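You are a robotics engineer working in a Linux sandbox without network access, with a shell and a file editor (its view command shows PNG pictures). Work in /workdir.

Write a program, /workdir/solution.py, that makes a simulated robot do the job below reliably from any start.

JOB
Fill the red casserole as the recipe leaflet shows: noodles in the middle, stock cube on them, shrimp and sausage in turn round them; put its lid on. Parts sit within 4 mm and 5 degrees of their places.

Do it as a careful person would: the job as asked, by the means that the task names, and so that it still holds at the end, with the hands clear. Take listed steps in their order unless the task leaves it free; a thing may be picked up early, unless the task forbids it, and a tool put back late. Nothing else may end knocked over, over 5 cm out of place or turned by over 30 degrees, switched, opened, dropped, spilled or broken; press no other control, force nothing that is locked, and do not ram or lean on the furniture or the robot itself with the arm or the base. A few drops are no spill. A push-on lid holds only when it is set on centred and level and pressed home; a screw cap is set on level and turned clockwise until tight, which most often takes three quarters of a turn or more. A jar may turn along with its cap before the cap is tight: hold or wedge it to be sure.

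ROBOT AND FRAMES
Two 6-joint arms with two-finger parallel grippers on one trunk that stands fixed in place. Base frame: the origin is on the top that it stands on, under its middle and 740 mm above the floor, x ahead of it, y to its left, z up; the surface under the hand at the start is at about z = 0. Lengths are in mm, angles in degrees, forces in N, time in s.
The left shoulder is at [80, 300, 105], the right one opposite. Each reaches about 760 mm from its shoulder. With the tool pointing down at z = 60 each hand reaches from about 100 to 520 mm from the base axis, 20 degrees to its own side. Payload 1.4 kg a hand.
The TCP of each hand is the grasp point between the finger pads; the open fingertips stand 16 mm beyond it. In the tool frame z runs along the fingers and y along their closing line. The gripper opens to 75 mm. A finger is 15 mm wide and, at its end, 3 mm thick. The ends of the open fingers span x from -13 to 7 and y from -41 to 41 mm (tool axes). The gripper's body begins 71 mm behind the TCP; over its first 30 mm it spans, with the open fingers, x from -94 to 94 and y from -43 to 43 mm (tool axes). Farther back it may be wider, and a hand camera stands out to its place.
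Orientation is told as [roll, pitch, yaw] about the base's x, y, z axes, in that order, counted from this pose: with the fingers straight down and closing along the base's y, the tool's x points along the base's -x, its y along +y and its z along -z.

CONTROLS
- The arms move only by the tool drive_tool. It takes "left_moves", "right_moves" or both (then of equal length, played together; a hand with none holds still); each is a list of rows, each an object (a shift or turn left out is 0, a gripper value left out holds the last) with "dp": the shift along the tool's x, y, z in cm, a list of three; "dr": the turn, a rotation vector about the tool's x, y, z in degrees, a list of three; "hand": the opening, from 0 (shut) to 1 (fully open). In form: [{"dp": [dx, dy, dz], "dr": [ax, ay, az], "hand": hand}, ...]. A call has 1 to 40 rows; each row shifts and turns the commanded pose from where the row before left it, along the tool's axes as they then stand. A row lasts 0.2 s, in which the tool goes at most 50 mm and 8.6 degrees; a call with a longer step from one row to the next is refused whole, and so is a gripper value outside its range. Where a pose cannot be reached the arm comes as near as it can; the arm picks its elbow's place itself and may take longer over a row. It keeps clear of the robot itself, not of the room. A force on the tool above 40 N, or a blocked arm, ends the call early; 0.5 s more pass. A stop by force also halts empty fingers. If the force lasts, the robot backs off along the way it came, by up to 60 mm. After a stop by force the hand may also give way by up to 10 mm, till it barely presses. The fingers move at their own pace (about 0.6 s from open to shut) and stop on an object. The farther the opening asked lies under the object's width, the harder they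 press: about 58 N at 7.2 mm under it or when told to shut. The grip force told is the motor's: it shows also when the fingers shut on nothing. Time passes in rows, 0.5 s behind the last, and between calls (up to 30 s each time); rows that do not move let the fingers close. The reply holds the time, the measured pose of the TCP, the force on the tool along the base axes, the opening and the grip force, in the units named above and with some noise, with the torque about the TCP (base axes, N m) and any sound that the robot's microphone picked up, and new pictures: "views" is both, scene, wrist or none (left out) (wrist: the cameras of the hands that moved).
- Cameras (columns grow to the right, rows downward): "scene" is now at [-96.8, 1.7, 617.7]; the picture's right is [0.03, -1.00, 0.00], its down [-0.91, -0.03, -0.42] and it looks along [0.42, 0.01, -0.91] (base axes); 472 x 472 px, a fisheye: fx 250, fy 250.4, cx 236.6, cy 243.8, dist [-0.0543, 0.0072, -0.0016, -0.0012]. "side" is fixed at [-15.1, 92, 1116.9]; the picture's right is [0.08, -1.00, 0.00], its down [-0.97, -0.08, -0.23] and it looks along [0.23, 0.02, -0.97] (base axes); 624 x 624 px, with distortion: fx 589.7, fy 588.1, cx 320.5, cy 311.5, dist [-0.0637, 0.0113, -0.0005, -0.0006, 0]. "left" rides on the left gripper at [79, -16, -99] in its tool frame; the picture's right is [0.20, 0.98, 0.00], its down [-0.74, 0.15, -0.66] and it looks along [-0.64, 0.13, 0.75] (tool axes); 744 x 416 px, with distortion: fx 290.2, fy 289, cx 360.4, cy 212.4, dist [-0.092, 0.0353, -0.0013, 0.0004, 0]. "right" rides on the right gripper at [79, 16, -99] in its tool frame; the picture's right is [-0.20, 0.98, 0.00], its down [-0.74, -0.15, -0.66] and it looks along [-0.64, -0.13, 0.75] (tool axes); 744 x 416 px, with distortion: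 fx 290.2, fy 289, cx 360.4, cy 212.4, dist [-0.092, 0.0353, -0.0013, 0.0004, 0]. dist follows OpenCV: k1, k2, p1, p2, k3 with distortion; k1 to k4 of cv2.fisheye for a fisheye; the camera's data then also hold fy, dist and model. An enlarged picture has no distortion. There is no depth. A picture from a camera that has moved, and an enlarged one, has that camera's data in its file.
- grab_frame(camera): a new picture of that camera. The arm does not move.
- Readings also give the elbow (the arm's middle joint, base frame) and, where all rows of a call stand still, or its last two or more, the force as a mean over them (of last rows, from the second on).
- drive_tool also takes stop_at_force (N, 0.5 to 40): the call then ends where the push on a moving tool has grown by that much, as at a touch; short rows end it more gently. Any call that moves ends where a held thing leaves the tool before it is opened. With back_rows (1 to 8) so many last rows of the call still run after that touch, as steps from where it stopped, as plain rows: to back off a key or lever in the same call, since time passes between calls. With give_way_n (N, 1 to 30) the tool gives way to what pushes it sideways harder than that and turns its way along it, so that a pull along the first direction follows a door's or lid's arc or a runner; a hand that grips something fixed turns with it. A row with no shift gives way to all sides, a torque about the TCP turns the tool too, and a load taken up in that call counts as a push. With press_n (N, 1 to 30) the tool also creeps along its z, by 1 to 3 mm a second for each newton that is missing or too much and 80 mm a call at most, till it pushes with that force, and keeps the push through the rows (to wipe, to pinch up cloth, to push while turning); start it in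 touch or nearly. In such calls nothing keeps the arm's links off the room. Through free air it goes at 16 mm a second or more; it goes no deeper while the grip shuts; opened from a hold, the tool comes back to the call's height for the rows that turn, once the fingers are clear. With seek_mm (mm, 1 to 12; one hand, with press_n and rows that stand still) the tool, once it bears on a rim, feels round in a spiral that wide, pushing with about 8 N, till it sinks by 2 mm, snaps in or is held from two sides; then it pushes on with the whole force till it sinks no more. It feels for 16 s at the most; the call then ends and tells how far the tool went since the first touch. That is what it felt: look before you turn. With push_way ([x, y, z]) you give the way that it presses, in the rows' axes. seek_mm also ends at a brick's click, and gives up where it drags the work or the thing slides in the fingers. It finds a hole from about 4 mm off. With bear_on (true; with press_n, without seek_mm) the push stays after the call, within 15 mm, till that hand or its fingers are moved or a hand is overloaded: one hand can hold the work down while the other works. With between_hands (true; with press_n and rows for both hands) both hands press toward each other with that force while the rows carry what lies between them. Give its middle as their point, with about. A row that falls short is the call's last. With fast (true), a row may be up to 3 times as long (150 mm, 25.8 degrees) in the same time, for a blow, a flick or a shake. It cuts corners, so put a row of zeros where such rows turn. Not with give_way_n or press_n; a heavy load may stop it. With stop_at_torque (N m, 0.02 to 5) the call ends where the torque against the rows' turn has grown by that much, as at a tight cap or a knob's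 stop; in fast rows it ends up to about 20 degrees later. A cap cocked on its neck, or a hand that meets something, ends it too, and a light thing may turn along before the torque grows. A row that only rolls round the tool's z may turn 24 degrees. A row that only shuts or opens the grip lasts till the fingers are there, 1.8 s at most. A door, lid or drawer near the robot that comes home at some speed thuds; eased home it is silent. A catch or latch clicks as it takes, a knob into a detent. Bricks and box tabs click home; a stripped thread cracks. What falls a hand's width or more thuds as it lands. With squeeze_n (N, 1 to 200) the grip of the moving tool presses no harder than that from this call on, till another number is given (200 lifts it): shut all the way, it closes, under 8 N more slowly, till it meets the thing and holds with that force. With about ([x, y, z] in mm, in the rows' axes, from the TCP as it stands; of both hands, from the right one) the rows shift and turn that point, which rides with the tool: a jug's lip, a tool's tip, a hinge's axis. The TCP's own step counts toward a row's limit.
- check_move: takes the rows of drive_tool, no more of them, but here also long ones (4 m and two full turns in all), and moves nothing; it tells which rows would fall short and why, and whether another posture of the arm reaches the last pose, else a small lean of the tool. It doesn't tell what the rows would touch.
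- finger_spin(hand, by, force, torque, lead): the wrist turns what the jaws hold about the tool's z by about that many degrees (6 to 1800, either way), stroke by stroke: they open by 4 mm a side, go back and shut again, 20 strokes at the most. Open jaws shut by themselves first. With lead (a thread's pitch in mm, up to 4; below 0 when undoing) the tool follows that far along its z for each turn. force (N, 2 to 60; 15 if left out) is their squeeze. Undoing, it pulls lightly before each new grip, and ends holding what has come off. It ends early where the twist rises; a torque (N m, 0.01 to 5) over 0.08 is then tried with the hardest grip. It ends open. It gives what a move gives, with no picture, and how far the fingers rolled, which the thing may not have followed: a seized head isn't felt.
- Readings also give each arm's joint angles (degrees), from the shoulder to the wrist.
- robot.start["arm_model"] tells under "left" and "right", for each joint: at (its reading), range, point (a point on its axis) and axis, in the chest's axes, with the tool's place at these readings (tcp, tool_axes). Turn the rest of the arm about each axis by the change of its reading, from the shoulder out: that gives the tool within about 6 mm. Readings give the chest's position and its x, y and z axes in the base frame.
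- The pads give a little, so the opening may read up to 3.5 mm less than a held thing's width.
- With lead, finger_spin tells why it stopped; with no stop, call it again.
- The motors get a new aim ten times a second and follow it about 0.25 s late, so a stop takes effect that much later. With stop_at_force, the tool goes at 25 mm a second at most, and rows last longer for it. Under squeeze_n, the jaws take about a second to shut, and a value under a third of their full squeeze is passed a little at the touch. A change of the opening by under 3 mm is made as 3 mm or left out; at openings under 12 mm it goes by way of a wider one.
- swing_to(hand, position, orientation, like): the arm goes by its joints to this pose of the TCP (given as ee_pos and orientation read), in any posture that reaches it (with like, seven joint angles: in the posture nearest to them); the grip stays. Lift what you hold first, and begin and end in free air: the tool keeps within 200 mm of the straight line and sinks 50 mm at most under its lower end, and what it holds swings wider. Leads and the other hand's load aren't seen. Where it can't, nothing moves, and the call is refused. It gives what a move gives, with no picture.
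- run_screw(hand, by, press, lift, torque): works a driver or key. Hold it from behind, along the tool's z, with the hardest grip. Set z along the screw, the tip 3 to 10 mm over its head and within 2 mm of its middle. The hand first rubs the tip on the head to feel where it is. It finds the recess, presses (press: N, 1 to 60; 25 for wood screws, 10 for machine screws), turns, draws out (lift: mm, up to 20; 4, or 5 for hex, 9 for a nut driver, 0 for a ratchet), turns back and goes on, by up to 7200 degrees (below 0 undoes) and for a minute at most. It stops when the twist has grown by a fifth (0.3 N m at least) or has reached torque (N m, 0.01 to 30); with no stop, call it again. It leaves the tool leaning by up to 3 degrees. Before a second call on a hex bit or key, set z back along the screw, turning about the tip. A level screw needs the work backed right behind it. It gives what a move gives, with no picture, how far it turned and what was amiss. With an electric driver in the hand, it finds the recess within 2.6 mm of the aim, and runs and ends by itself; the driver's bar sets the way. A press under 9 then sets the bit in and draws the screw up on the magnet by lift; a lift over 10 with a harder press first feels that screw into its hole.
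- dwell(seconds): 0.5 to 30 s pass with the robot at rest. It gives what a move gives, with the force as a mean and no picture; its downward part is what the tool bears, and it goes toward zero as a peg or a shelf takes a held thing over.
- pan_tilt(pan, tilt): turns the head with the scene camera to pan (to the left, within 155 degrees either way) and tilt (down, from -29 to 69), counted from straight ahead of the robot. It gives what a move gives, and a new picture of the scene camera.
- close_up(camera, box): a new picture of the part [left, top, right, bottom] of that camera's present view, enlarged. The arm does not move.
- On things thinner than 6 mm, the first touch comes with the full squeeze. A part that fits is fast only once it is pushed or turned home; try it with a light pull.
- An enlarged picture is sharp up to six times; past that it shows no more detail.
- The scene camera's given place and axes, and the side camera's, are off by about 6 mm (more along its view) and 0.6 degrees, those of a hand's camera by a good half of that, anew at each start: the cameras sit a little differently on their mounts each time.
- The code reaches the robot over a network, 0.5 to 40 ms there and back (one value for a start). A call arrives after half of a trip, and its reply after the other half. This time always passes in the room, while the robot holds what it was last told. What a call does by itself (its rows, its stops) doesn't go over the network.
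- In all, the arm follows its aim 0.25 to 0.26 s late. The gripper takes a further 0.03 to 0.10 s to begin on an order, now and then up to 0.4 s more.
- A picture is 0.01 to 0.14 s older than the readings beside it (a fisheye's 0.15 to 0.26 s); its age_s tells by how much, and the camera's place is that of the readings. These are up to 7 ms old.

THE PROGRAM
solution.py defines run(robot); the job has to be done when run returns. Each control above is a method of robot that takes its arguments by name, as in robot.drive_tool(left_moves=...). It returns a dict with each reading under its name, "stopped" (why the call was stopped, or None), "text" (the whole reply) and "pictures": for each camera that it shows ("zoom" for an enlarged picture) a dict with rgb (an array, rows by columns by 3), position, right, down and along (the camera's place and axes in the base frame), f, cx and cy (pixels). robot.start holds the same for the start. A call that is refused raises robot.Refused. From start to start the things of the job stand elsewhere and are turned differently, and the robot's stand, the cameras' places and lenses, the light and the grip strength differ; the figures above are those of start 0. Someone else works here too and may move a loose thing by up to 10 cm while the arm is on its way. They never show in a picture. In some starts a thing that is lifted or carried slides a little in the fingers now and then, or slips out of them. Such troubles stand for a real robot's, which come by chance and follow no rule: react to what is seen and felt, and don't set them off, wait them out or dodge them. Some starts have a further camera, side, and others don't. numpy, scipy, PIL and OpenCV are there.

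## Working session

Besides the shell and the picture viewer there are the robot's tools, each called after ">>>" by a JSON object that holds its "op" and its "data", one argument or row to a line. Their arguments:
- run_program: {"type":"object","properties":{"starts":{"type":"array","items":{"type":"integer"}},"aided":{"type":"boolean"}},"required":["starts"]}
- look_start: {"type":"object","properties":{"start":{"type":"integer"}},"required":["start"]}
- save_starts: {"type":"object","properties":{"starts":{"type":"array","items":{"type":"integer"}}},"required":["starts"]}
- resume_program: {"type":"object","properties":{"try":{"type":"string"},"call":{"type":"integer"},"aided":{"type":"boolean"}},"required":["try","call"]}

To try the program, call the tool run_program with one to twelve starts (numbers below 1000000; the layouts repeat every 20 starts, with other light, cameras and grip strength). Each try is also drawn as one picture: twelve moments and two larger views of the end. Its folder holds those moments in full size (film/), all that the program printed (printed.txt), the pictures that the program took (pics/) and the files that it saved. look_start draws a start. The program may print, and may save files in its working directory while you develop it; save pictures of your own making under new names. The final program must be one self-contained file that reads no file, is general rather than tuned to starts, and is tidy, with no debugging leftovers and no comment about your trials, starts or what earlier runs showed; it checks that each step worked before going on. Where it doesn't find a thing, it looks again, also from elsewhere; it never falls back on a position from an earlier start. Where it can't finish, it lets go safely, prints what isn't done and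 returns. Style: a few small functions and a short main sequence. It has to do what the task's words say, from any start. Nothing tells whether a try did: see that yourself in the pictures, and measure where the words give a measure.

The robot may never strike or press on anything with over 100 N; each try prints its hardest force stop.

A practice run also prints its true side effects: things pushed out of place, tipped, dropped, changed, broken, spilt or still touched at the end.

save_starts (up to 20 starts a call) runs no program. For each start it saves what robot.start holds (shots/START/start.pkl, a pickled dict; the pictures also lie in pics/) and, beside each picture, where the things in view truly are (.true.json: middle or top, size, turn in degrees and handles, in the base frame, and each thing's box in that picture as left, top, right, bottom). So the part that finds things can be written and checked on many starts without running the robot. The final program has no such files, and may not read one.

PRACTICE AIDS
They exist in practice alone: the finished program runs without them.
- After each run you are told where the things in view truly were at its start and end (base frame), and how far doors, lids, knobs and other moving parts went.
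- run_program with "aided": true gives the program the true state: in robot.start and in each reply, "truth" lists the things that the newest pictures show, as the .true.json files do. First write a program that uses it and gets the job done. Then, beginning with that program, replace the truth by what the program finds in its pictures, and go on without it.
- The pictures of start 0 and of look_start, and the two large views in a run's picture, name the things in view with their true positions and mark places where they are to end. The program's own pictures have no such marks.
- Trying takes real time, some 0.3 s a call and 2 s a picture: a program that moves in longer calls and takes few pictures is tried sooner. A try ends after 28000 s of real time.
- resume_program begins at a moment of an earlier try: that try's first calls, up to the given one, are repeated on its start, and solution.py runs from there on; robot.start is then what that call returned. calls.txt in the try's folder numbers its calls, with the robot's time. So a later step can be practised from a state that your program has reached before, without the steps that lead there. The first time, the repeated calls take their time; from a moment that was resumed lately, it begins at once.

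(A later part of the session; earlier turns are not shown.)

>>> {"op": "run_program", "data": {
  "starts": [41,44,45,47,48,50,51,52,54,57,58,59],
  "aided": true
}}

```text
start 41: the program ran to its end; ended at 1583 s after 1162 calls; force stops 0; side effects: none; picture: runs/029_start41/film.png
truly, at the start (base frame, mm): red casserole middle [262.0, 102.0, 34.0], turned -92.0 degrees; boiled shrimp middle [123.0, -67.0, 16.0], turned -131.0 degrees; smoked sausage chunk middle [114.0, -202.0, 23.0], turned -20.0 degrees; boiled shrimp middle [150.0, -149.0, 16.0], turned 8.0 degrees; smoked sausage chunk middle [210.0, -220.0, 23.0], turned -42.0 degrees; boiled shrimp middle [214.0, -86.0, 16.0], turned 88.0 degrees; smoked sausage chunk middle [442.0, -235.0, 14.0], turned 156.0 degrees; boiled shrimp middle [210.0, -147.0, 16.0], turned -95.0 degrees; smoked sausage chunk middle [308.0, -213.0, 23.0], turned -177.0 degrees; half noodle block middle [293.0, -116.0, 21.0], turned -5.0 degrees; half noodle block middle [375.0, -118.0, 21.0], turned 1.0 degrees; stock cube middle [482.0, -177.0, 10.0], turned 177.0 degrees; casserole lid middle [307.0, 358.0, 29.0], turned -92.0 degrees; three-armed spreader middle [369.0, -335.0, 14.0], turned -90.0 degrees; green pepper square middle [277.0, -304.0, 11.0], turned -90.0 degrees; steel skewer middle [383.0, -457.0, 70.0], turned -90.0 degrees
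truly, at the end (base frame, mm): red casserole middle [187.0, 96.0, 34.0], turned -91.0 degrees; boiled shrimp middle [265.0, 121.0, 12.0], turned -97.0 degrees; smoked sausage chunk middle [154.0, 27.0, 19.0], turned 19.0 degrees; boiled shrimp middle [214.0, 20.0, 12.0], turned 173.0 degrees; smoked sausage chunk middle [116.0, 125.0, 19.0], turned 142.0 degrees; boiled shrimp middle [111.0, 70.0, 12.0], turned 82.0 degrees; smoked sausage chunk middle [257.0, 66.0, 19.0], turned 160.0 degrees; boiled shrimp middle [161.0, 171.0, 12.0], turned -6.0 degrees; smoked sausage chunk middle [219.0, 164.0, 19.0], turned -59.0 degrees; half noodle block middle [187.0, 74.0, 17.0], turned -93.0 degrees; half noodle block middle [189.0, 120.0, 17.0], turned -93.0 degrees; stock cube middle [187.0, 96.0, 39.0], turned 180.0 degrees; casserole lid middle [186.0, 94.0, 89.0], turned -167.0 degrees; steel skewer middle [383.0, -457.0, 70.0], turned -90.0 degrees; pepper jar middle [231.0, 525.0, 40.0], turned -65.0 degrees; steel skewer middle [382.0, -502.0, 70.0], turned -90.0 degrees
cpu 120 again 7 ['[1161 1578] The casserole is filled and its lid is on.']

start 44: the program ran to its end; ended at 1692 s after 1263 calls; force stops 0; side effects: none; picture: runs/029_start44/film.png
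truly, at the start (base frame, mm): red casserole middle [371.0, 50.0, 34.0], turned -90.0 degrees; boiled shrimp middle [214.0, -110.0, 12.0], turned 120.0 degrees; smoked sausage chunk middle [269.0, -274.0, 23.0], turned 86.0 degrees; boiled shrimp middle [213.0, -189.0, 12.0], turned -2.0 degrees; smoked sausage chunk middle [355.0, -265.0, 23.0], turned -160.0 degrees; boiled shrimp middle [324.0, -131.0, 16.0], turned 90.0 degrees; smoked sausage chunk middle [310.0, -194.0, 23.0], turned -1.0 degrees; boiled shrimp middle [597.0, -211.0, 7.0], turned -117.0 degrees; smoked sausage chunk middle [667.0, -259.0, 14.0], turned -6.0 degrees; half noodle block middle [396.0, -173.0, 21.0], turned 7.0 degrees; half noodle block middle [486.0, -158.0, 21.0], turned 3.0 degrees; stock cube middle [613.0, -272.0, 10.0], turned 11.0 degrees; casserole lid middle [407.0, 297.0, 29.0], turned -87.0 degrees; green pepper square middle [377.0, -354.0, 11.0], turned -90.0 degrees; sausage round middle [315.0, -354.0, 17.0], turned -81.0 degrees; small wooden board middle [376.0, -385.0, 3.0], turned -90.0 degrees
truly, at the end (base frame, mm): red casserole middle [371.0, 50.0, 34.0], turned -90.0 degrees; boiled shrimp middle [398.0, -28.0, 12.0], turned 175.0 degrees; smoked sausage chunk middle [341.0, -21.0, 19.0], turned 72.0 degrees; boiled shrimp middle [344.0, 126.0, 12.0], turned -6.0 degrees; smoked sausage chunk middle [400.0, 124.0, 19.0], turned -25.0 degrees; boiled shrimp middle [294.0, 23.0, 12.0], turned 87.0 degrees; smoked sausage chunk middle [441.0, 20.0, 19.0], turned 26.0 degrees; boiled shrimp middle [450.0, 77.0, 12.0], turned -95.0 degrees; smoked sausage chunk middle [299.0, 81.0, 19.0], turned 179.0 degrees; half noodle block middle [371.0, 28.0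, 17.0], turned -90.0 degrees; half noodle block middle [374.0, 75.0, 17.0], turned -89.0 degrees; stock cube middle [371.0, 50.0, 39.0], turned 91.0 degrees; casserole lid middle [370.0, 51.0, 89.0], turned -119.0 degrees; sausage round middle [253.0, -416.0, 17.0], turned -90.0 degrees; cayenne jar middle [251.0, 475.0, 40.0], turned -90.0 degrees; sausage round middle [253.0, -354.0, 17.0], turned -99.0 degrees
cpu 134 again 4 ['[1262 1688] The casserole is filled and its lid is on.']

start 45: the program ran to its end; ended at 1539 s after 1125 calls; force stops 0; side effects: none; picture: runs/029_start45/film.png
truly, at the start (base frame, mm): red casserole middle [313.0, 150.0, 34.0], turned -93.0 degrees; boiled shrimp middle [174.0, -18.0, 16.0], turned -124.0 degrees; smoked sausage chunk middle [163.0, -202.0, 18.0], turned 8.0 degrees; boiled shrimp middle [546.0, -139.0, 7.0], turned -165.0 degrees; smoked sausage chunk middle [243.0, -182.0, 23.0], turned 69.0 degrees; boiled shrimp middle [264.0, -25.0, 16.0], turned 90.0 degrees; smoked sausage chunk middle [330.0, -159.0, 23.0], turned 10.0 degrees; boiled shrimp middle [266.0, -100.0, 16.0], turned 170.0 degrees; smoked sausage chunk middle [386.0, -181.0, 23.0], turned 177.0 degrees; half noodle block middle [344.0, -52.0, 21.0], turned -3.0 degrees; half noodle block middle [426.0, -52.0, 21.0], turned 3.0 degrees; stock cube middle [479.0, -195.0, 14.0], turned -164.0 degrees; casserole lid middle [366.0, 398.0, 29.0], turned -90.0 degrees; three-armed spreader middle [419.0, -285.0, 14.0], turned -90.0 degrees; steel skewer middle [433.0, -407.0, 70.0], turned -90.0 degrees; green pepper square middle [327.0, -316.0, 11.0], turned -81.0 degrees
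truly, at the end (base frame, mm): red casserole middle [247.0, 157.0, 34.0], turned -93.0 degrees; boiled shrimp middle [224.0, 236.0, 12.0], turned -8.0 degrees; smoked sausage chunk middle [212.0, 88.0, 19.0], turned -18.0 degrees; boiled shrimp middle [325.0, 178.0, 12.0], turned -99.0 degrees; smoked sausage chunk middle [178.0, 192.0, 19.0], turned 73.0 degrees; boiled shrimp middle [168.0, 134.0, 12.0], turned 82.0 degrees; smoked sausage chunk middle [315.0, 125.0, 19.0], turned -97.0 degrees; boiled shrimp middle [269.0, 78.0, 12.0], turned 172.0 degrees; smoked sausage chunk middle [281.0, 227.0, 19.0], turned -83.0 degrees; half noodle block middle [245.0, 133.0, 17.0], turned -92.0 degrees; half noodle block middle [251.0, 181.0, 17.0], turned 86.0 degrees; stock cube middle [248.0, 158.0, 39.0], turned -93.0 degrees; casserole lid middle [246.0, 157.0, 89.0], turned -139.0 degrees; skewer stand middle [281.0, -450.0, 78.0], turned -90.0 degrees; sausage round middle [203.0, -316.0, 17.0], turned -90.0 degrees; steel skewer middle [432.0, -452.0, 70.0], turned -90.0 degrees
cpu 111 again 1 ['[1124 1534] The casserole is filled and its lid is on.']

start 47: the program ran to its end; ended at 1472 s after 1106 calls; force stops 0; side effects: none; picture: runs/029_start47/film.png
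truly, at the start (base frame, mm): red casserole middle [375.0, 137.0, 34.0], turned -91.0 degrees; boiled shrimp middle [267.0, -33.0, 16.0], turned -70.0 degrees; smoked sausage chunk middle [269.0, -149.0, 23.0], turned 92.0 degrees; boiled shrimp middle [405.0, -198.0, 14.0], turned -104.0 degrees; smoked sausage chunk middle [209.0, -192.0, 17.0], turned -158.0 degrees; boiled shrimp middle [324.0, -31.0, 16.0], turned 90.0 degrees; smoked sausage chunk middle [460.0, -139.0, 23.0], turned 100.0 degrees; boiled shrimp middle [340.0, -95.0, 16.0], turned -117.0 degrees; smoked sausage chunk middle [580.0, -155.0, 14.0], turned -38.0 degrees; half noodle block middle [404.0, -58.0, 21.0], turned -3.0 degrees; half noodle block middle [486.0, -58.0, 21.0], turned 3.0 degrees; stock cube middle [451.0, -191.0, 19.0], turned 45.0 degrees; casserole lid middle [378.0, 401.0, 29.0], turned -94.0 degrees; green pepper square middle [377.0, -316.0, 11.0], turned -81.0 degrees; green pepper square middle [377.0, -254.0, 11.0], turned -90.0 degrees; small wooden board middle [376.0, -285.0, 3.0], turned -90.0 degrees
truly, at the end (base frame, mm): red casserole middle [375.0, 137.0, 34.0], turned -91.0 degrees; boiled shrimp middle [347.0, 213.0, 12.0], turned -4.0 degrees; smoked sausage chunk middle [444.0, 106.0, 19.0], turned 99.0 degrees; boiled shrimp middle [452.0, 163.0, 12.0], turned -96.0 degrees; smoked sausage chunk middle [346.0, 67.0, 19.0], turned -104.0 degrees; boiled shrimp middle [297.0, 110.0, 12.0], turned 84.0 degrees; smoked sausage chunk middle [404.0, 209.0, 19.0], turned 111.0 degrees; boiled shrimp middle [400.0, 60.0, 12.0], turned 174.0 degrees; smoked sausage chunk middle [304.0, 168.0, 19.0], turned 97.0 degrees; half noodle block middle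 [376.0, 160.0, 17.0], turned 89.0 degrees; half noodle block middle [373.0, 113.0, 17.0], turned -91.0 degrees; stock cube middle [376.0, 136.0, 39.0], turned 89.0 degrees; casserole lid middle [374.0, 136.0, 89.0], turned -142.0 degrees; sausage round middle [253.0, -316.0, 17.0], turned -90.0 degrees; skewer stand middle [331.0, -450.0, 78.0], turned -90.0 degrees; green pepper square middle [315.0, -316.0, 11.0], turned -99.0 degrees
cpu 127 again 4 ['[1105 1468] The casserole is filled and its lid is on.']

start 48: the program ran to its end; ended at 1249 s after 914 calls; force stops 1, the hardest at 40 N; side effects: none; picture: runs/029_start48/film.png
truly, at the start (base frame, mm): red casserole middle [271.0, 150.0, 34.0], turned -90.0 degrees; boiled shrimp middle [167.0, -33.0, 16.0], turned -70.0 degrees; smoked sausage chunk middle [110.0, -167.0, 18.0], turned -107.0 degrees; boiled shrimp middle [162.0, -95.0, 16.0], turned 10.0 degrees; smoked sausage chunk middle [233.0, -132.0, 23.0], turned 77.0 degrees; boiled shrimp middle [224.0, -31.0, 16.0], turned 90.0 degrees; smoked sausage chunk middle [524.0, -158.0, 14.0], turned -28.0 degrees; boiled shrimp middle [465.0, -126.0, 7.0], turned -107.0 degrees; smoked sausage chunk middle [379.0, -179.0, 23.0], turned -151.0 degrees; half noodle block middle [304.0, -58.0, 21.0], turned -3.0 degrees; half noodle block middle [390.0, -29.0, 21.0], turned 20.0 degrees; stock cube middle [217.0, -192.0, 19.0], turned -88.0 degrees; casserole lid middle [285.0, 406.0, 29.0], turned -88.0 degrees; three-armed spreader middle [369.0, -285.0, 14.0], turned -90.0 degrees; steel skewer middle [383.0, -407.0, 70.0], turned -90.0 degrees; green pepper square middle [277.0, -316.0, 11.0], turned -81.0 degrees
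truly, at the end (base frame, mm): red casserole middle [271.0, 150.0, 34.0], turned -90.0 degrees; boiled shrimp middle [244.0, 227.0, 12.0], turned -4.0 degrees; smoked sausage chunk middle [199.0, 177.0, 19.0], turned -145.0 degrees; boiled shrimp middle [348.0, 180.0, 12.0], turned -96.0 degrees; smoked sausage chunk middle [343.0, 121.0, 19.0], turned -23.0 degrees; boiled shrimp middle [195.0, 123.0, 12.0], turned 85.0 degrees; smoked sausage chunk middle [300.0, 220.0, 19.0], turned -16.0 degrees; boiled shrimp middle [298.0, 74.0, 12.0], turned 177.0 degrees; smoked sausage chunk middle [240.0, 77.0, 19.0], turned 165.0 degrees; half noodle block middle [273.0, 126.0, 17.0], turned 92.0 degrees; half noodle block middle [272.0, 172.0, 17.0], turned 92.0 degrees; stock cube middle [272.0, 149.0, 39.0], turned -180.0 degrees; casserole lid middle [273.0, 150.0, 89.0], turned -150.0 degrees; steel skewer middle [383.0, -407.0, 70.0], turned -90.0 degrees; steel skewer middle [382.0, -452.0, 70.0], turned -90.0 degrees; steel skewer middle [382.0, -494.0, 70.0], turned -90.0 degrees
cpu 137 again 3 ['[913 1244] The casserole is filled and its lid is on.']

start 50: the program ran to its end; ended at 1032 s after 777 calls; force stops 0; side effects: none; picture: runs/029_start50/film.png
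truly, at the start (base frame, mm): red casserole middle [297.0, 0.0, 34.0], turned -87.0 degrees; boiled shrimp middle [190.0, -168.0, 16.0], turned 112.0 degrees; smoked sausage chunk middle [397.0, -286.0, 23.0], turned 1.0 degrees; boiled shrimp middle [211.0, -247.0, 16.0], turned 12.0 degrees; smoked sausage chunk middle [298.0, -262.0, 23.0], turned 91.0 degrees; boiled shrimp middle [271.0, -182.0, 16.0], turned 92.0 degrees; smoked sausage chunk middle [468.0, -300.0, 23.0], turned 76.0 degrees; boiled shrimp middle [609.0, -235.0, 7.0], turned -172.0 degrees; smoked sausage chunk middle [340.0, -313.0, 23.0], turned 3.0 degrees; half noodle block middle [352.0, -206.0, 21.0], turned -1.0 degrees; half noodle block middle [434.0, -204.0, 21.0], turned 5.0 degrees; stock cube middle [592.0, -340.0, 10.0], turned -80.0 degrees; casserole lid middle [301.0, 262.0, 29.0], turned 3.0 degrees; white prep board middle [325.0, -242.0, 5.0], turned -88.0 degrees; green pepper square middle [327.0, -404.0, 11.0], turned -90.0 degrees; three-armed spreader middle [419.0, -435.0, 14.0], turned -90.0 degrees
truly, at the end (base frame, mm): red casserole middle [297.0, 0.0, 34.0], turned -87.0 degrees; boiled shrimp middle [267.0, 75.0, 12.0], turned -3.0 degrees; smoked sausage chunk middle [371.0, -27.0, 19.0], turned 42.0 degrees; boiled shrimp middle [327.0, -74.0, 12.0], turned 179.0 degrees; smoked sausage chunk middle [323.0, 72.0, 19.0], turned 96.0 degrees; boiled shrimp middle [222.0, -30.0, 12.0], turned 90.0 degrees; smoked sausage chunk middle [271.0, -73.0, 19.0], turned -113.0 degrees; boiled shrimp middle [373.0, 31.0, 12.0], turned -93.0 degrees; smoked sausage chunk middle [227.0, 26.0, 19.0], turned 95.0 degrees; half noodle block middle [297.0, -23.0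, 17.0], turned -89.0 degrees; half noodle block middle [298.0, 24.0, 17.0], turned -87.0 degrees; stock cube middle [298.0, 0.0, 39.0], turned 92.0 degrees; casserole lid middle [296.0, 0.0, 89.0], turned -39.0 degrees; pepper jar middle [281.0, 425.0, 40.0], turned -65.0 degrees; cayenne jar middle [201.0, 425.0, 40.0], turned -90.0 degrees; paprika jar middle [281.0, 500.0, 40.0], turned -115.0 degrees
cpu 76 again 0 ['[776 1028] The casserole is filled and its lid is on.']

start 51: the program ran to its end; ended at 1722 s after 1205 calls; force stops 0; side effects: grill sausage was pushed out of place; picture: runs/029_start51/film.png
truly, at the start (base frame, mm): red casserole middle [377.0, 105.0, 34.0], turned -91.0 degrees; boiled shrimp middle [212.0, -54.0, 11.0], turned 118.0 degrees; smoked sausage chunk middle [267.0, -195.0, 23.0], turned 178.0 degrees; boiled shrimp middle [262.0, -145.0, 16.0], turned 10.0 degrees; smoked sausage chunk middle [255.0, -265.0, 19.0], turned -86.0 degrees; boiled shrimp middle [324.0, -81.0, 16.0], turned 90.0 degrees; smoked sausage chunk middle [434.0, -214.0, 23.0], turned -161.0 degrees; boiled shrimp middle [577.0, -165.0, 7.0], turned -89.0 degrees; smoked sausage chunk middle [329.0, -151.0, 23.0], turned -179.0 degrees; half noodle block middle [404.0, -108.0, 21.0], turned -3.0 degrees; half noodle block middle [486.0, -108.0, 21.0], turned 3.0 degrees; stock cube middle [569.0, -229.0, 10.0], turned 78.0 degrees; casserole lid middle [413.0, 361.0, 29.0], turned -88.0 degrees; green pepper square middle [377.0, -304.0, 11.0], turned -90.0 degrees; small wooden board middle [376.0, -335.0, 3.0], turned -90.0 degrees; three-armed spreader middle [469.0, -335.0, 14.0], turned -90.0 degrees
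truly, at the end (base frame, mm): red casserole middle [376.0, 105.0, 34.0], turned -91.0 degrees; boiled shrimp middle [212.0, -49.0, 11.0], turned 114.0 degrees; smoked sausage chunk middle [267.0, -195.0, 23.0], turned 178.0 degrees; boiled shrimp middle [262.0, -145.0, 16.0], turned 10.0 degrees; smoked sausage chunk middle [255.0, -265.0, 19.0], turned -86.0 degrees; boiled shrimp middle [298.0, 79.0, 12.0], turned 83.0 degrees; smoked sausage chunk middle [434.0, -214.0, 23.0], turned -161.0 degrees; boiled shrimp middle [351.0, 183.0, 12.0], turned -6.0 degrees; smoked sausage chunk middle [331.0, -153.0, 23.0], turned -180.0 degrees; half noodle block middle [376.0, 85.0, 17.0], turned -92.0 degrees; half noodle block middle [377.0, 131.0, 17.0], turned 88.0 degrees; stock cube middle [569.0, -229.0, 10.0], turned 78.0 degrees; casserole lid middle [413.0, 361.0, 29.0], turned -88.0 degrees; cayenne jar middle [251.0, 525.0, 40.0], turned -90.0 degrees; sausage round middle [253.0, -304.0, 17.0], turned -99.0 degrees; green pepper square middle [315.0, -366.0, 11.0], turned -99.0 degrees
cpu 320 again 25 ['[1205 1722] Not done, since these are not in their places: shrimp, shrimp, sausage, sausage, sausage, sausage, stock cube']

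start 52: the program ran to its end; ended at 4125 s after 2995 calls; force stops 0; side effects: none; picture: runs/029_start52/film.png
truly, at the start (base frame, mm): red casserole middle [354.0, 193.0, 34.0], turned -89.0 degrees; boiled shrimp middle [267.0, 17.0, 16.0], turned -70.0 degrees; smoked sausage chunk middle [212.0, -114.0, 18.0], turned -11.0 degrees; boiled shrimp middle [262.0, -45.0, 16.0], turned 10.0 degrees; smoked sausage chunk middle [324.0, -115.0, 23.0], turned -40.0 degrees; boiled shrimp middle [324.0, 19.0, 16.0], turned 90.0 degrees; smoked sausage chunk middle [411.0, -114.0, 23.0], turned 173.0 degrees; boiled shrimp middle [346.0, -55.0, 16.0], turned -100.0 degrees; smoked sausage chunk middle [520.0, -92.0, 23.0], turned 173.0 degrees; half noodle block middle [404.0, -8.0, 21.0], turned -3.0 degrees; half noodle block middle [497.0, 13.0, 21.0], turned -168.0 degrees; stock cube middle [600.0, -104.0, 10.0], turned -61.0 degrees; casserole lid middle [352.0, 459.0, 29.0], turned -87.0 degrees; green pepper square middle [377.0, -266.0, 11.0], turned -81.0 degrees; steel skewer middle [483.0, -357.0, 70.0], turned -90.0 degrees; small wooden board middle [376.0, -235.0, 3.0], turned -90.0 degrees
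truly, at the end (base frame, mm): red casserole middle [354.0, 193.0, 34.0], turned -89.0 degrees; boiled shrimp middle [279.0, 165.0, 12.0], turned 87.0 degrees; smoked sausage chunk middle [213.0, -114.0, 18.0], turned -11.0 degrees; boiled shrimp middle [208.0, -29.0, 6.0], turned -100.0 degrees; smoked sausage chunk middle [324.0, -115.0, 23.0], turned -40.0 degrees; boiled shrimp middle [326.0, 271.0, 12.0], turned -3.0 degrees; smoked sausage chunk middle [411.0, -114.0, 23.0], turned 173.0 degrees; boiled shrimp middle [382.0, 117.0, 12.0], turned 176.0 degrees; smoked sausage chunk middle [520.0, -92.0, 23.0], turned 173.0 degrees; half noodle block middle [353.0, 218.0, 17.0], turned 91.0 degrees; half noodle block middle [356.0, 171.0, 17.0], turned -90.0 degrees; stock cube middle [600.0, -104.0, 10.0], turned -61.0 degrees; casserole lid middle [352.0, 459.0, 29.0], turned -87.0 degrees; skewer stand middle [331.0, -400.0, 78.0], turned -90.0 degrees; sausage round middle [253.0, -266.0, 17.0], turned -90.0 degrees; curled shrimp middle [256.0, -535.0, 13.0], turned -99.0 degrees
cpu 444 again 12 ['[2995 4125] Not done, since these are not in their places: shrimp, sausage, sausage, sausage, sausage, stock cube']

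start 54: the program ran to its end; ended at 1230 s after 893 calls; force stops 0; side effects: none; picture: runs/029_start54/film.png
truly, at the start (base frame, mm): red casserole middle [298.0, 47.0, 34.0], turned -93.0 degrees; boiled shrimp middle [165.0, -205.0, 11.0], turned 83.0 degrees; smoked sausage chunk middle [161.0, -289.0, 18.0], turned 154.0 degrees; boiled shrimp middle [525.0, -275.0, 7.0], turned 177.0 degrees; smoked sausage chunk middle [258.0, -275.0, 23.0], turned 10.0 degrees; boiled shrimp middle [274.0, -131.0, 16.0], turned 90.0 degrees; smoked sausage chunk middle [340.0, -265.0, 23.0], turned 10.0 degrees; boiled shrimp middle [282.0, -196.0, 16.0], turned -127.0 degrees; smoked sausage chunk middle [406.0, -265.0, 23.0], turned 60.0 degrees; half noodle block middle [354.0, -158.0, 21.0], turned -3.0 degrees; half noodle block middle [436.0, -158.0, 21.0], turned 3.0 degrees; stock cube middle [561.0, -211.0, 10.0], turned 48.0 degrees; casserole lid middle [341.0, 298.0, 29.0], turned -89.0 degrees; three-armed spreader middle [419.0, -385.0, 14.0], turned -90.0 degrees; green pepper square middle [327.0, -354.0, 11.0], turned -90.0 degrees; small wooden board middle [326.0, -385.0, 3.0], turned -90.0 degrees
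truly, at the end (base frame, mm): red casserole middle [298.0, 47.0, 34.0], turned -93.0 degrees; boiled shrimp middle [376.0, 69.0, 12.0], turned -98.0 degrees; smoked sausage chunk middle [265.0, -24.0, 19.0], turned -93.0 degrees; boiled shrimp middle [320.0, -33.0, 12.0], turned 173.0 degrees; smoked sausage chunk middle [366.0, 13.0, 19.0], turned -78.0 degrees; boiled shrimp middle [219.0, 24.0, 12.0], turned 83.0 degrees; smoked sausage chunk middle [329.0, 116.0, 19.0], turned 10.0 degrees; boiled shrimp middle [276.0, 124.0, 12.0], turned -7.0 degrees; smoked sausage chunk middle [231.0, 81.0, 19.0], turned 119.0 degrees; half noodle block middle [295.0, 22.0, 17.0], turned -92.0 degrees; half noodle block middle [300.0, 71.0, 17.0], turned -97.0 degrees; stock cube middle [296.0, 46.0, 39.0], turned -2.0 degrees; casserole lid middle [298.0, 46.0, 89.0], turned -139.0 degrees; cayenne jar middle [201.0, 475.0, 40.0], turned -90.0 degrees; pepper jar middle [281.0, 475.0, 40.0], turned -65.0 degrees; sausage round middle [203.0, -416.0, 17.0], turned -90.0 degrees
cpu 97 again 2 ['[892 1226] The casserole is filled and its lid is on.']

start 57: the program ran to its end; ended at 1202 s after 869 calls; force stops 0; side effects: none; picture: runs/029_start57/film.png
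truly, at the start (base frame, mm): red casserole middle [354.0, 153.0, 34.0], turned -90.0 degrees; boiled shrimp middle [231.0, -14.0, 16.0], turned -136.0 degrees; smoked sausage chunk middle [248.0, -214.0, 19.0], turned 24.0 degrees; boiled shrimp middle [262.0, -95.0, 16.0], turned 10.0 degrees; smoked sausage chunk middle [574.0, -131.0, 14.0], turned -87.0 degrees; boiled shrimp middle [324.0, -31.0, 16.0], turned 90.0 degrees; smoked sausage chunk middle [454.0, -178.0, 23.0], turned -43.0 degrees; boiled shrimp middle [326.0, -106.0, 16.0], turned 170.0 degrees; smoked sausage chunk middle [650.0, -168.0, 14.0], turned 77.0 degrees; half noodle block middle [404.0, -58.0, 21.0], turned -3.0 degrees; half noodle block middle [486.0, -58.0, 21.0], turned 3.0 degrees; stock cube middle [591.0, -184.0, 10.0], turned 31.0 degrees; casserole lid middle [351.0, 407.0, 29.0], turned -85.0 degrees; green pepper square middle [377.0, -316.0, 11.0], turned -81.0 degrees; green pepper square middle [377.0, -254.0, 11.0], turned -90.0 degrees; small wooden board middle [376.0, -285.0, 3.0], turned -90.0 degrees
truly, at the end (base frame, mm): red casserole middle [354.0, 153.0, 34.0], turned -90.0 degrees; boiled shrimp middle [383.0, 75.0, 12.0], turned 175.0 degrees; smoked sausage chunk middle [282.0, 182.0, 19.0], turned 60.0 degrees; boiled shrimp middle [277.0, 127.0, 12.0], turned 86.0 degrees; smoked sausage chunk middle [324.0, 84.0, 19.0], turned -166.0 degrees; boiled shrimp middle [327.0, 231.0, 12.0], turned -4.0 degrees; smoked sausage chunk middle [385.0, 224.0, 19.0], turned 47.0 degrees; boiled shrimp middle [431.0, 179.0, 12.0], turned -95.0 degrees; smoked sausage chunk middle [424.0, 122.0, 19.0], turned 73.0 degrees; half noodle block middle [352.0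, 177.0, 17.0], turned 91.0 degrees; half noodle block middle [357.0, 129.0, 17.0], turned -90.0 degrees; stock cube middle [355.0, 152.0, 39.0], turned 90.0 degrees; casserole lid middle [354.0, 153.0, 89.0], turned -142.0 degrees; sausage round middle [253.0, -316.0, 17.0], turned -90.0 degrees; skewer stand middle [331.0, -450.0, 78.0], turned -90.0 degrees; green pepper square middle [315.0, -316.0, 11.0], turned -99.0 degrees
cpu 104 again 2 ['[868 1198] The casserole is filled and its lid is on.']

start 58: the program ran to its end; ended at 1531 s after 1156 calls; force stops 0; side effects: none; picture: runs/029_start58/film.png
truly, at the start (base frame, mm): red casserole middle [365.0, 44.0, 34.0], turned -88.0 degrees; boiled shrimp middle [243.0, -128.0, 16.0], turned -84.0 degrees; smoked sausage chunk middle [201.0, -281.0, 17.0], turned -4.0 degrees; boiled shrimp middle [220.0, -195.0, 13.0], turned 94.0 degrees; smoked sausage chunk middle [675.0, -167.0, 14.0], turned -154.0 degrees; boiled shrimp middle [324.0, -131.0, 16.0], turned 90.0 degrees; smoked sausage chunk middle [378.0, -291.0, 23.0], turned 39.0 degrees; boiled shrimp middle [293.0, -203.0, 16.0], turned 69.0 degrees; smoked sausage chunk middle [293.0, -290.0, 23.0], turned -76.0 degrees; half noodle block middle [404.0, -158.0, 21.0], turned -3.0 degrees; half noodle block middle [486.0, -158.0, 21.0], turned 3.0 degrees; stock cube middle [424.0, -239.0, 19.0], turned 68.0 degrees; casserole lid middle [387.0, 303.0, 29.0], turned -84.0 degrees; green pepper square middle [377.0, -354.0, 11.0], turned -90.0 degrees; sausage round middle [315.0, -354.0, 17.0], turned -81.0 degrees; small wooden board middle [376.0, -385.0, 3.0], turned -90.0 degrees
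truly, at the end (base frame, mm): red casserole middle [365.0, 44.0, 34.0], turned -88.0 degrees; boiled shrimp middle [335.0, 118.0, 12.0], turned -2.0 degrees; smoked sausage chunk middle [391.0, 114.0, 19.0], turned 72.0 degrees; boiled shrimp middle [440.0, 74.0, 12.0], turned -93.0 degrees; smoked sausage chunk middle [435.0, 15.0, 19.0], turned 164.0 degrees; boiled shrimp middle [290.0, 13.0, 12.0], turned 88.0 degrees; smoked sausage chunk middle [336.0, -27.0, 19.0], turned 167.0 degrees; boiled shrimp middle [394.0, -32.0, 12.0], turned 177.0 degrees; smoked sausage chunk middle [294.0, 73.0, 19.0], turned -64.0 degrees; half noodle block middle [365.0, 19.0, 17.0], turned -89.0 degrees; half noodle block middle [366.0, 68.0, 17.0], turned -86.0 degrees; stock cube middle [366.0, 43.0, 39.0], turned -177.0 degrees; casserole lid middle [366.0, 43.0, 89.0], turned -128.0 degrees; cayenne jar middle [251.0, 475.0, 40.0], turned -90.0 degrees; sausage round middle [253.0, -416.0, 17.0], turned -90.0 degrees; pepper jar middle [331.0, 475.0, 40.0], turned -65.0 degrees
cpu 117 again 0 ['[1155 1527] The casserole is filled and its lid is on.']

start 59: the program ran to its end; ended at 1454 s after 1093 calls; force stops 1, the hardest at 40 N; side effects: none; picture: runs/029_start59/film.png
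truly, at the start (base frame, mm): red casserole middle [271.0, 150.0, 34.0], turned -90.0 degrees; boiled shrimp middle [343.0, -153.0, 16.0], turned -83.0 degrees; smoked sausage chunk middle [141.0, -213.0, 17.0], turned 174.0 degrees; boiled shrimp middle [141.0, -91.0, 16.0], turned 10.0 degrees; smoked sausage chunk middle [213.0, -214.0, 19.0], turned -11.0 degrees; boiled shrimp middle [203.0, -28.0, 16.0], turned 90.0 degrees; smoked sausage chunk middle [477.0, -124.0, 14.0], turned 105.0 degrees; boiled shrimp middle [206.0, -103.0, 16.0], turned 170.0 degrees; smoked sausage chunk middle [388.0, -63.0, 23.0], turned -62.0 degrees; half noodle block middle [284.0, -55.0, 21.0], turned -3.0 degrees; half noodle block middle [563.0, -144.0, 12.0], turned -82.0 degrees; stock cube middle [397.0, -180.0, 19.0], turned 54.0 degrees; casserole lid middle [316.0, 398.0, 29.0], turned -90.0 degrees; three-armed spreader middle [369.0, -285.0, 14.0], turned -90.0 degrees; steel skewer middle [383.0, -407.0, 70.0], turned -90.0 degrees; green pepper square middle [277.0, -316.0, 11.0], turned -81.0 degrees
truly, at the end (base frame, mm): red casserole middle [271.0, 150.0, 34.0], turned -90.0 degrees; boiled shrimp middle [350.0, 175.0, 12.0], turned -96.0 degrees; smoked sausage chunk middle [201.0, 178.0, 19.0], turned -90.0 degrees; boiled shrimp middle [246.0, 226.0, 12.0], turned -5.0 degrees; smoked sausage chunk middle [242.0, 80.0, 19.0], turned -149.0 degrees; boiled shrimp middle [195.0, 122.0, 12.0], turned 85.0 degrees; smoked sausage chunk middle [343.0, 120.0, 19.0], turned 79.0 degrees; boiled shrimp middle [298.0, 73.0, 12.0], turned 175.0 degrees; smoked sausage chunk middle [301.0, 223.0, 19.0], turned -61.0 degrees; half noodle block middle [271.0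, 125.0, 17.0], turned 90.0 degrees; half noodle block middle [272.0, 171.0, 17.0], turned 90.0 degrees; stock cube middle [272.0, 150.0, 39.0], turned -180.0 degrees; casserole lid middle [271.0, 150.0, 89.0], turned -152.0 degrees; steel skewer middle [378.0, -448.0, 70.0], turned -91.0 degrees; steel skewer middle [383.0, -406.0, 70.0], turned -91.0 degrees; steel skewer middle [379.0, -492.0, 70.0], turned -91.0 degrees
cpu 169 again 2 ['[1092 1450] The casserole is filled and its lid is on.']
```

```bash
cd /workdir; ls; ls runs | tail -30; wc -l src/*.py
```

```text
b.sh
bear21.pkl
bound.pkl
build.sh
cal21.pkl
cam.py
col.py
e1.py
e2.py
e3.py
e4.py
e5.py
ed.py
emu.py
exrings.py
fitm.py
kin.py
lag.py
leaf.py
lg.py
lg2.py
lib0.py
lib1.py
lib2.py
mont.py
o1.txt
o2.txt
pics
ring.py
rings10.pkl
rings_006_start10.pkl
runs
s.sh
shots
solution.py
src
src_019
src_bak_1830
stair.py
start0
surv.py
t1.py
t10.py
t11.py
t12.py
t13.py
t14.py
t15.py
t16.py
t17.py
t18.py
t19.py
t2.py
t20.py
t21.py
t22.py
t23.py
t24.py
t25.py
t26.py
t27.py
t28.py
t29.py
t3.py
t30.py
t31.py
t32.py
t33.py
t34.py
t35.py
t36.py
t37.py
t38.py
t39.py
t4.py
t40.py
t41.py
t42.py
t43.py
t44.py
t45.py
t46.py
t47.py
t48.py
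t49.py
t5.py
t50.py
t51.py
t52.py
t53.py
t54.py
t6.py
t60.py
t61.py
t62.py
t63.py
t64.py
t65.py
t66.py
t67.py
t7.py
t8.py
t9.py
t_cal.py
t_cal2.py
t_cal3.py
t_fine.py
t_k.py
t_plan.py
t_probe.py
t_probe2.py
t_probe3.py
tr.py
v
x_aided.py
x_cal.py
x_ctrl.py
x_fine.py
x_push.py
x_self.py
x_self2.py
x_shrimp.py
022_start6
022_start9
023_start6
023_start7
024_start12
024_start13
024_start2
024_start7
025_start2
025_start7
026_start2
027_start4
028_start40
028_start42
028_start43
028_start46
028_start49
028_start53
029_start41
029_start44
029_start45
029_start47
029_start48
029_start50
029_start51
029_start52
029_start54
029_start57
029_start58
029_start59
   97 src/a_geometry.py
  349 src/b_arm.py
  117 src/c_casserole.py
  131 src/d_things.py
  158 src/e_sight.py
  298 src/f_plan.py
  198 src/g_scene.py
  328 src/h_moves.py
  146 src/i_main.py
   63 src/z_debug.py
 1885 total
```

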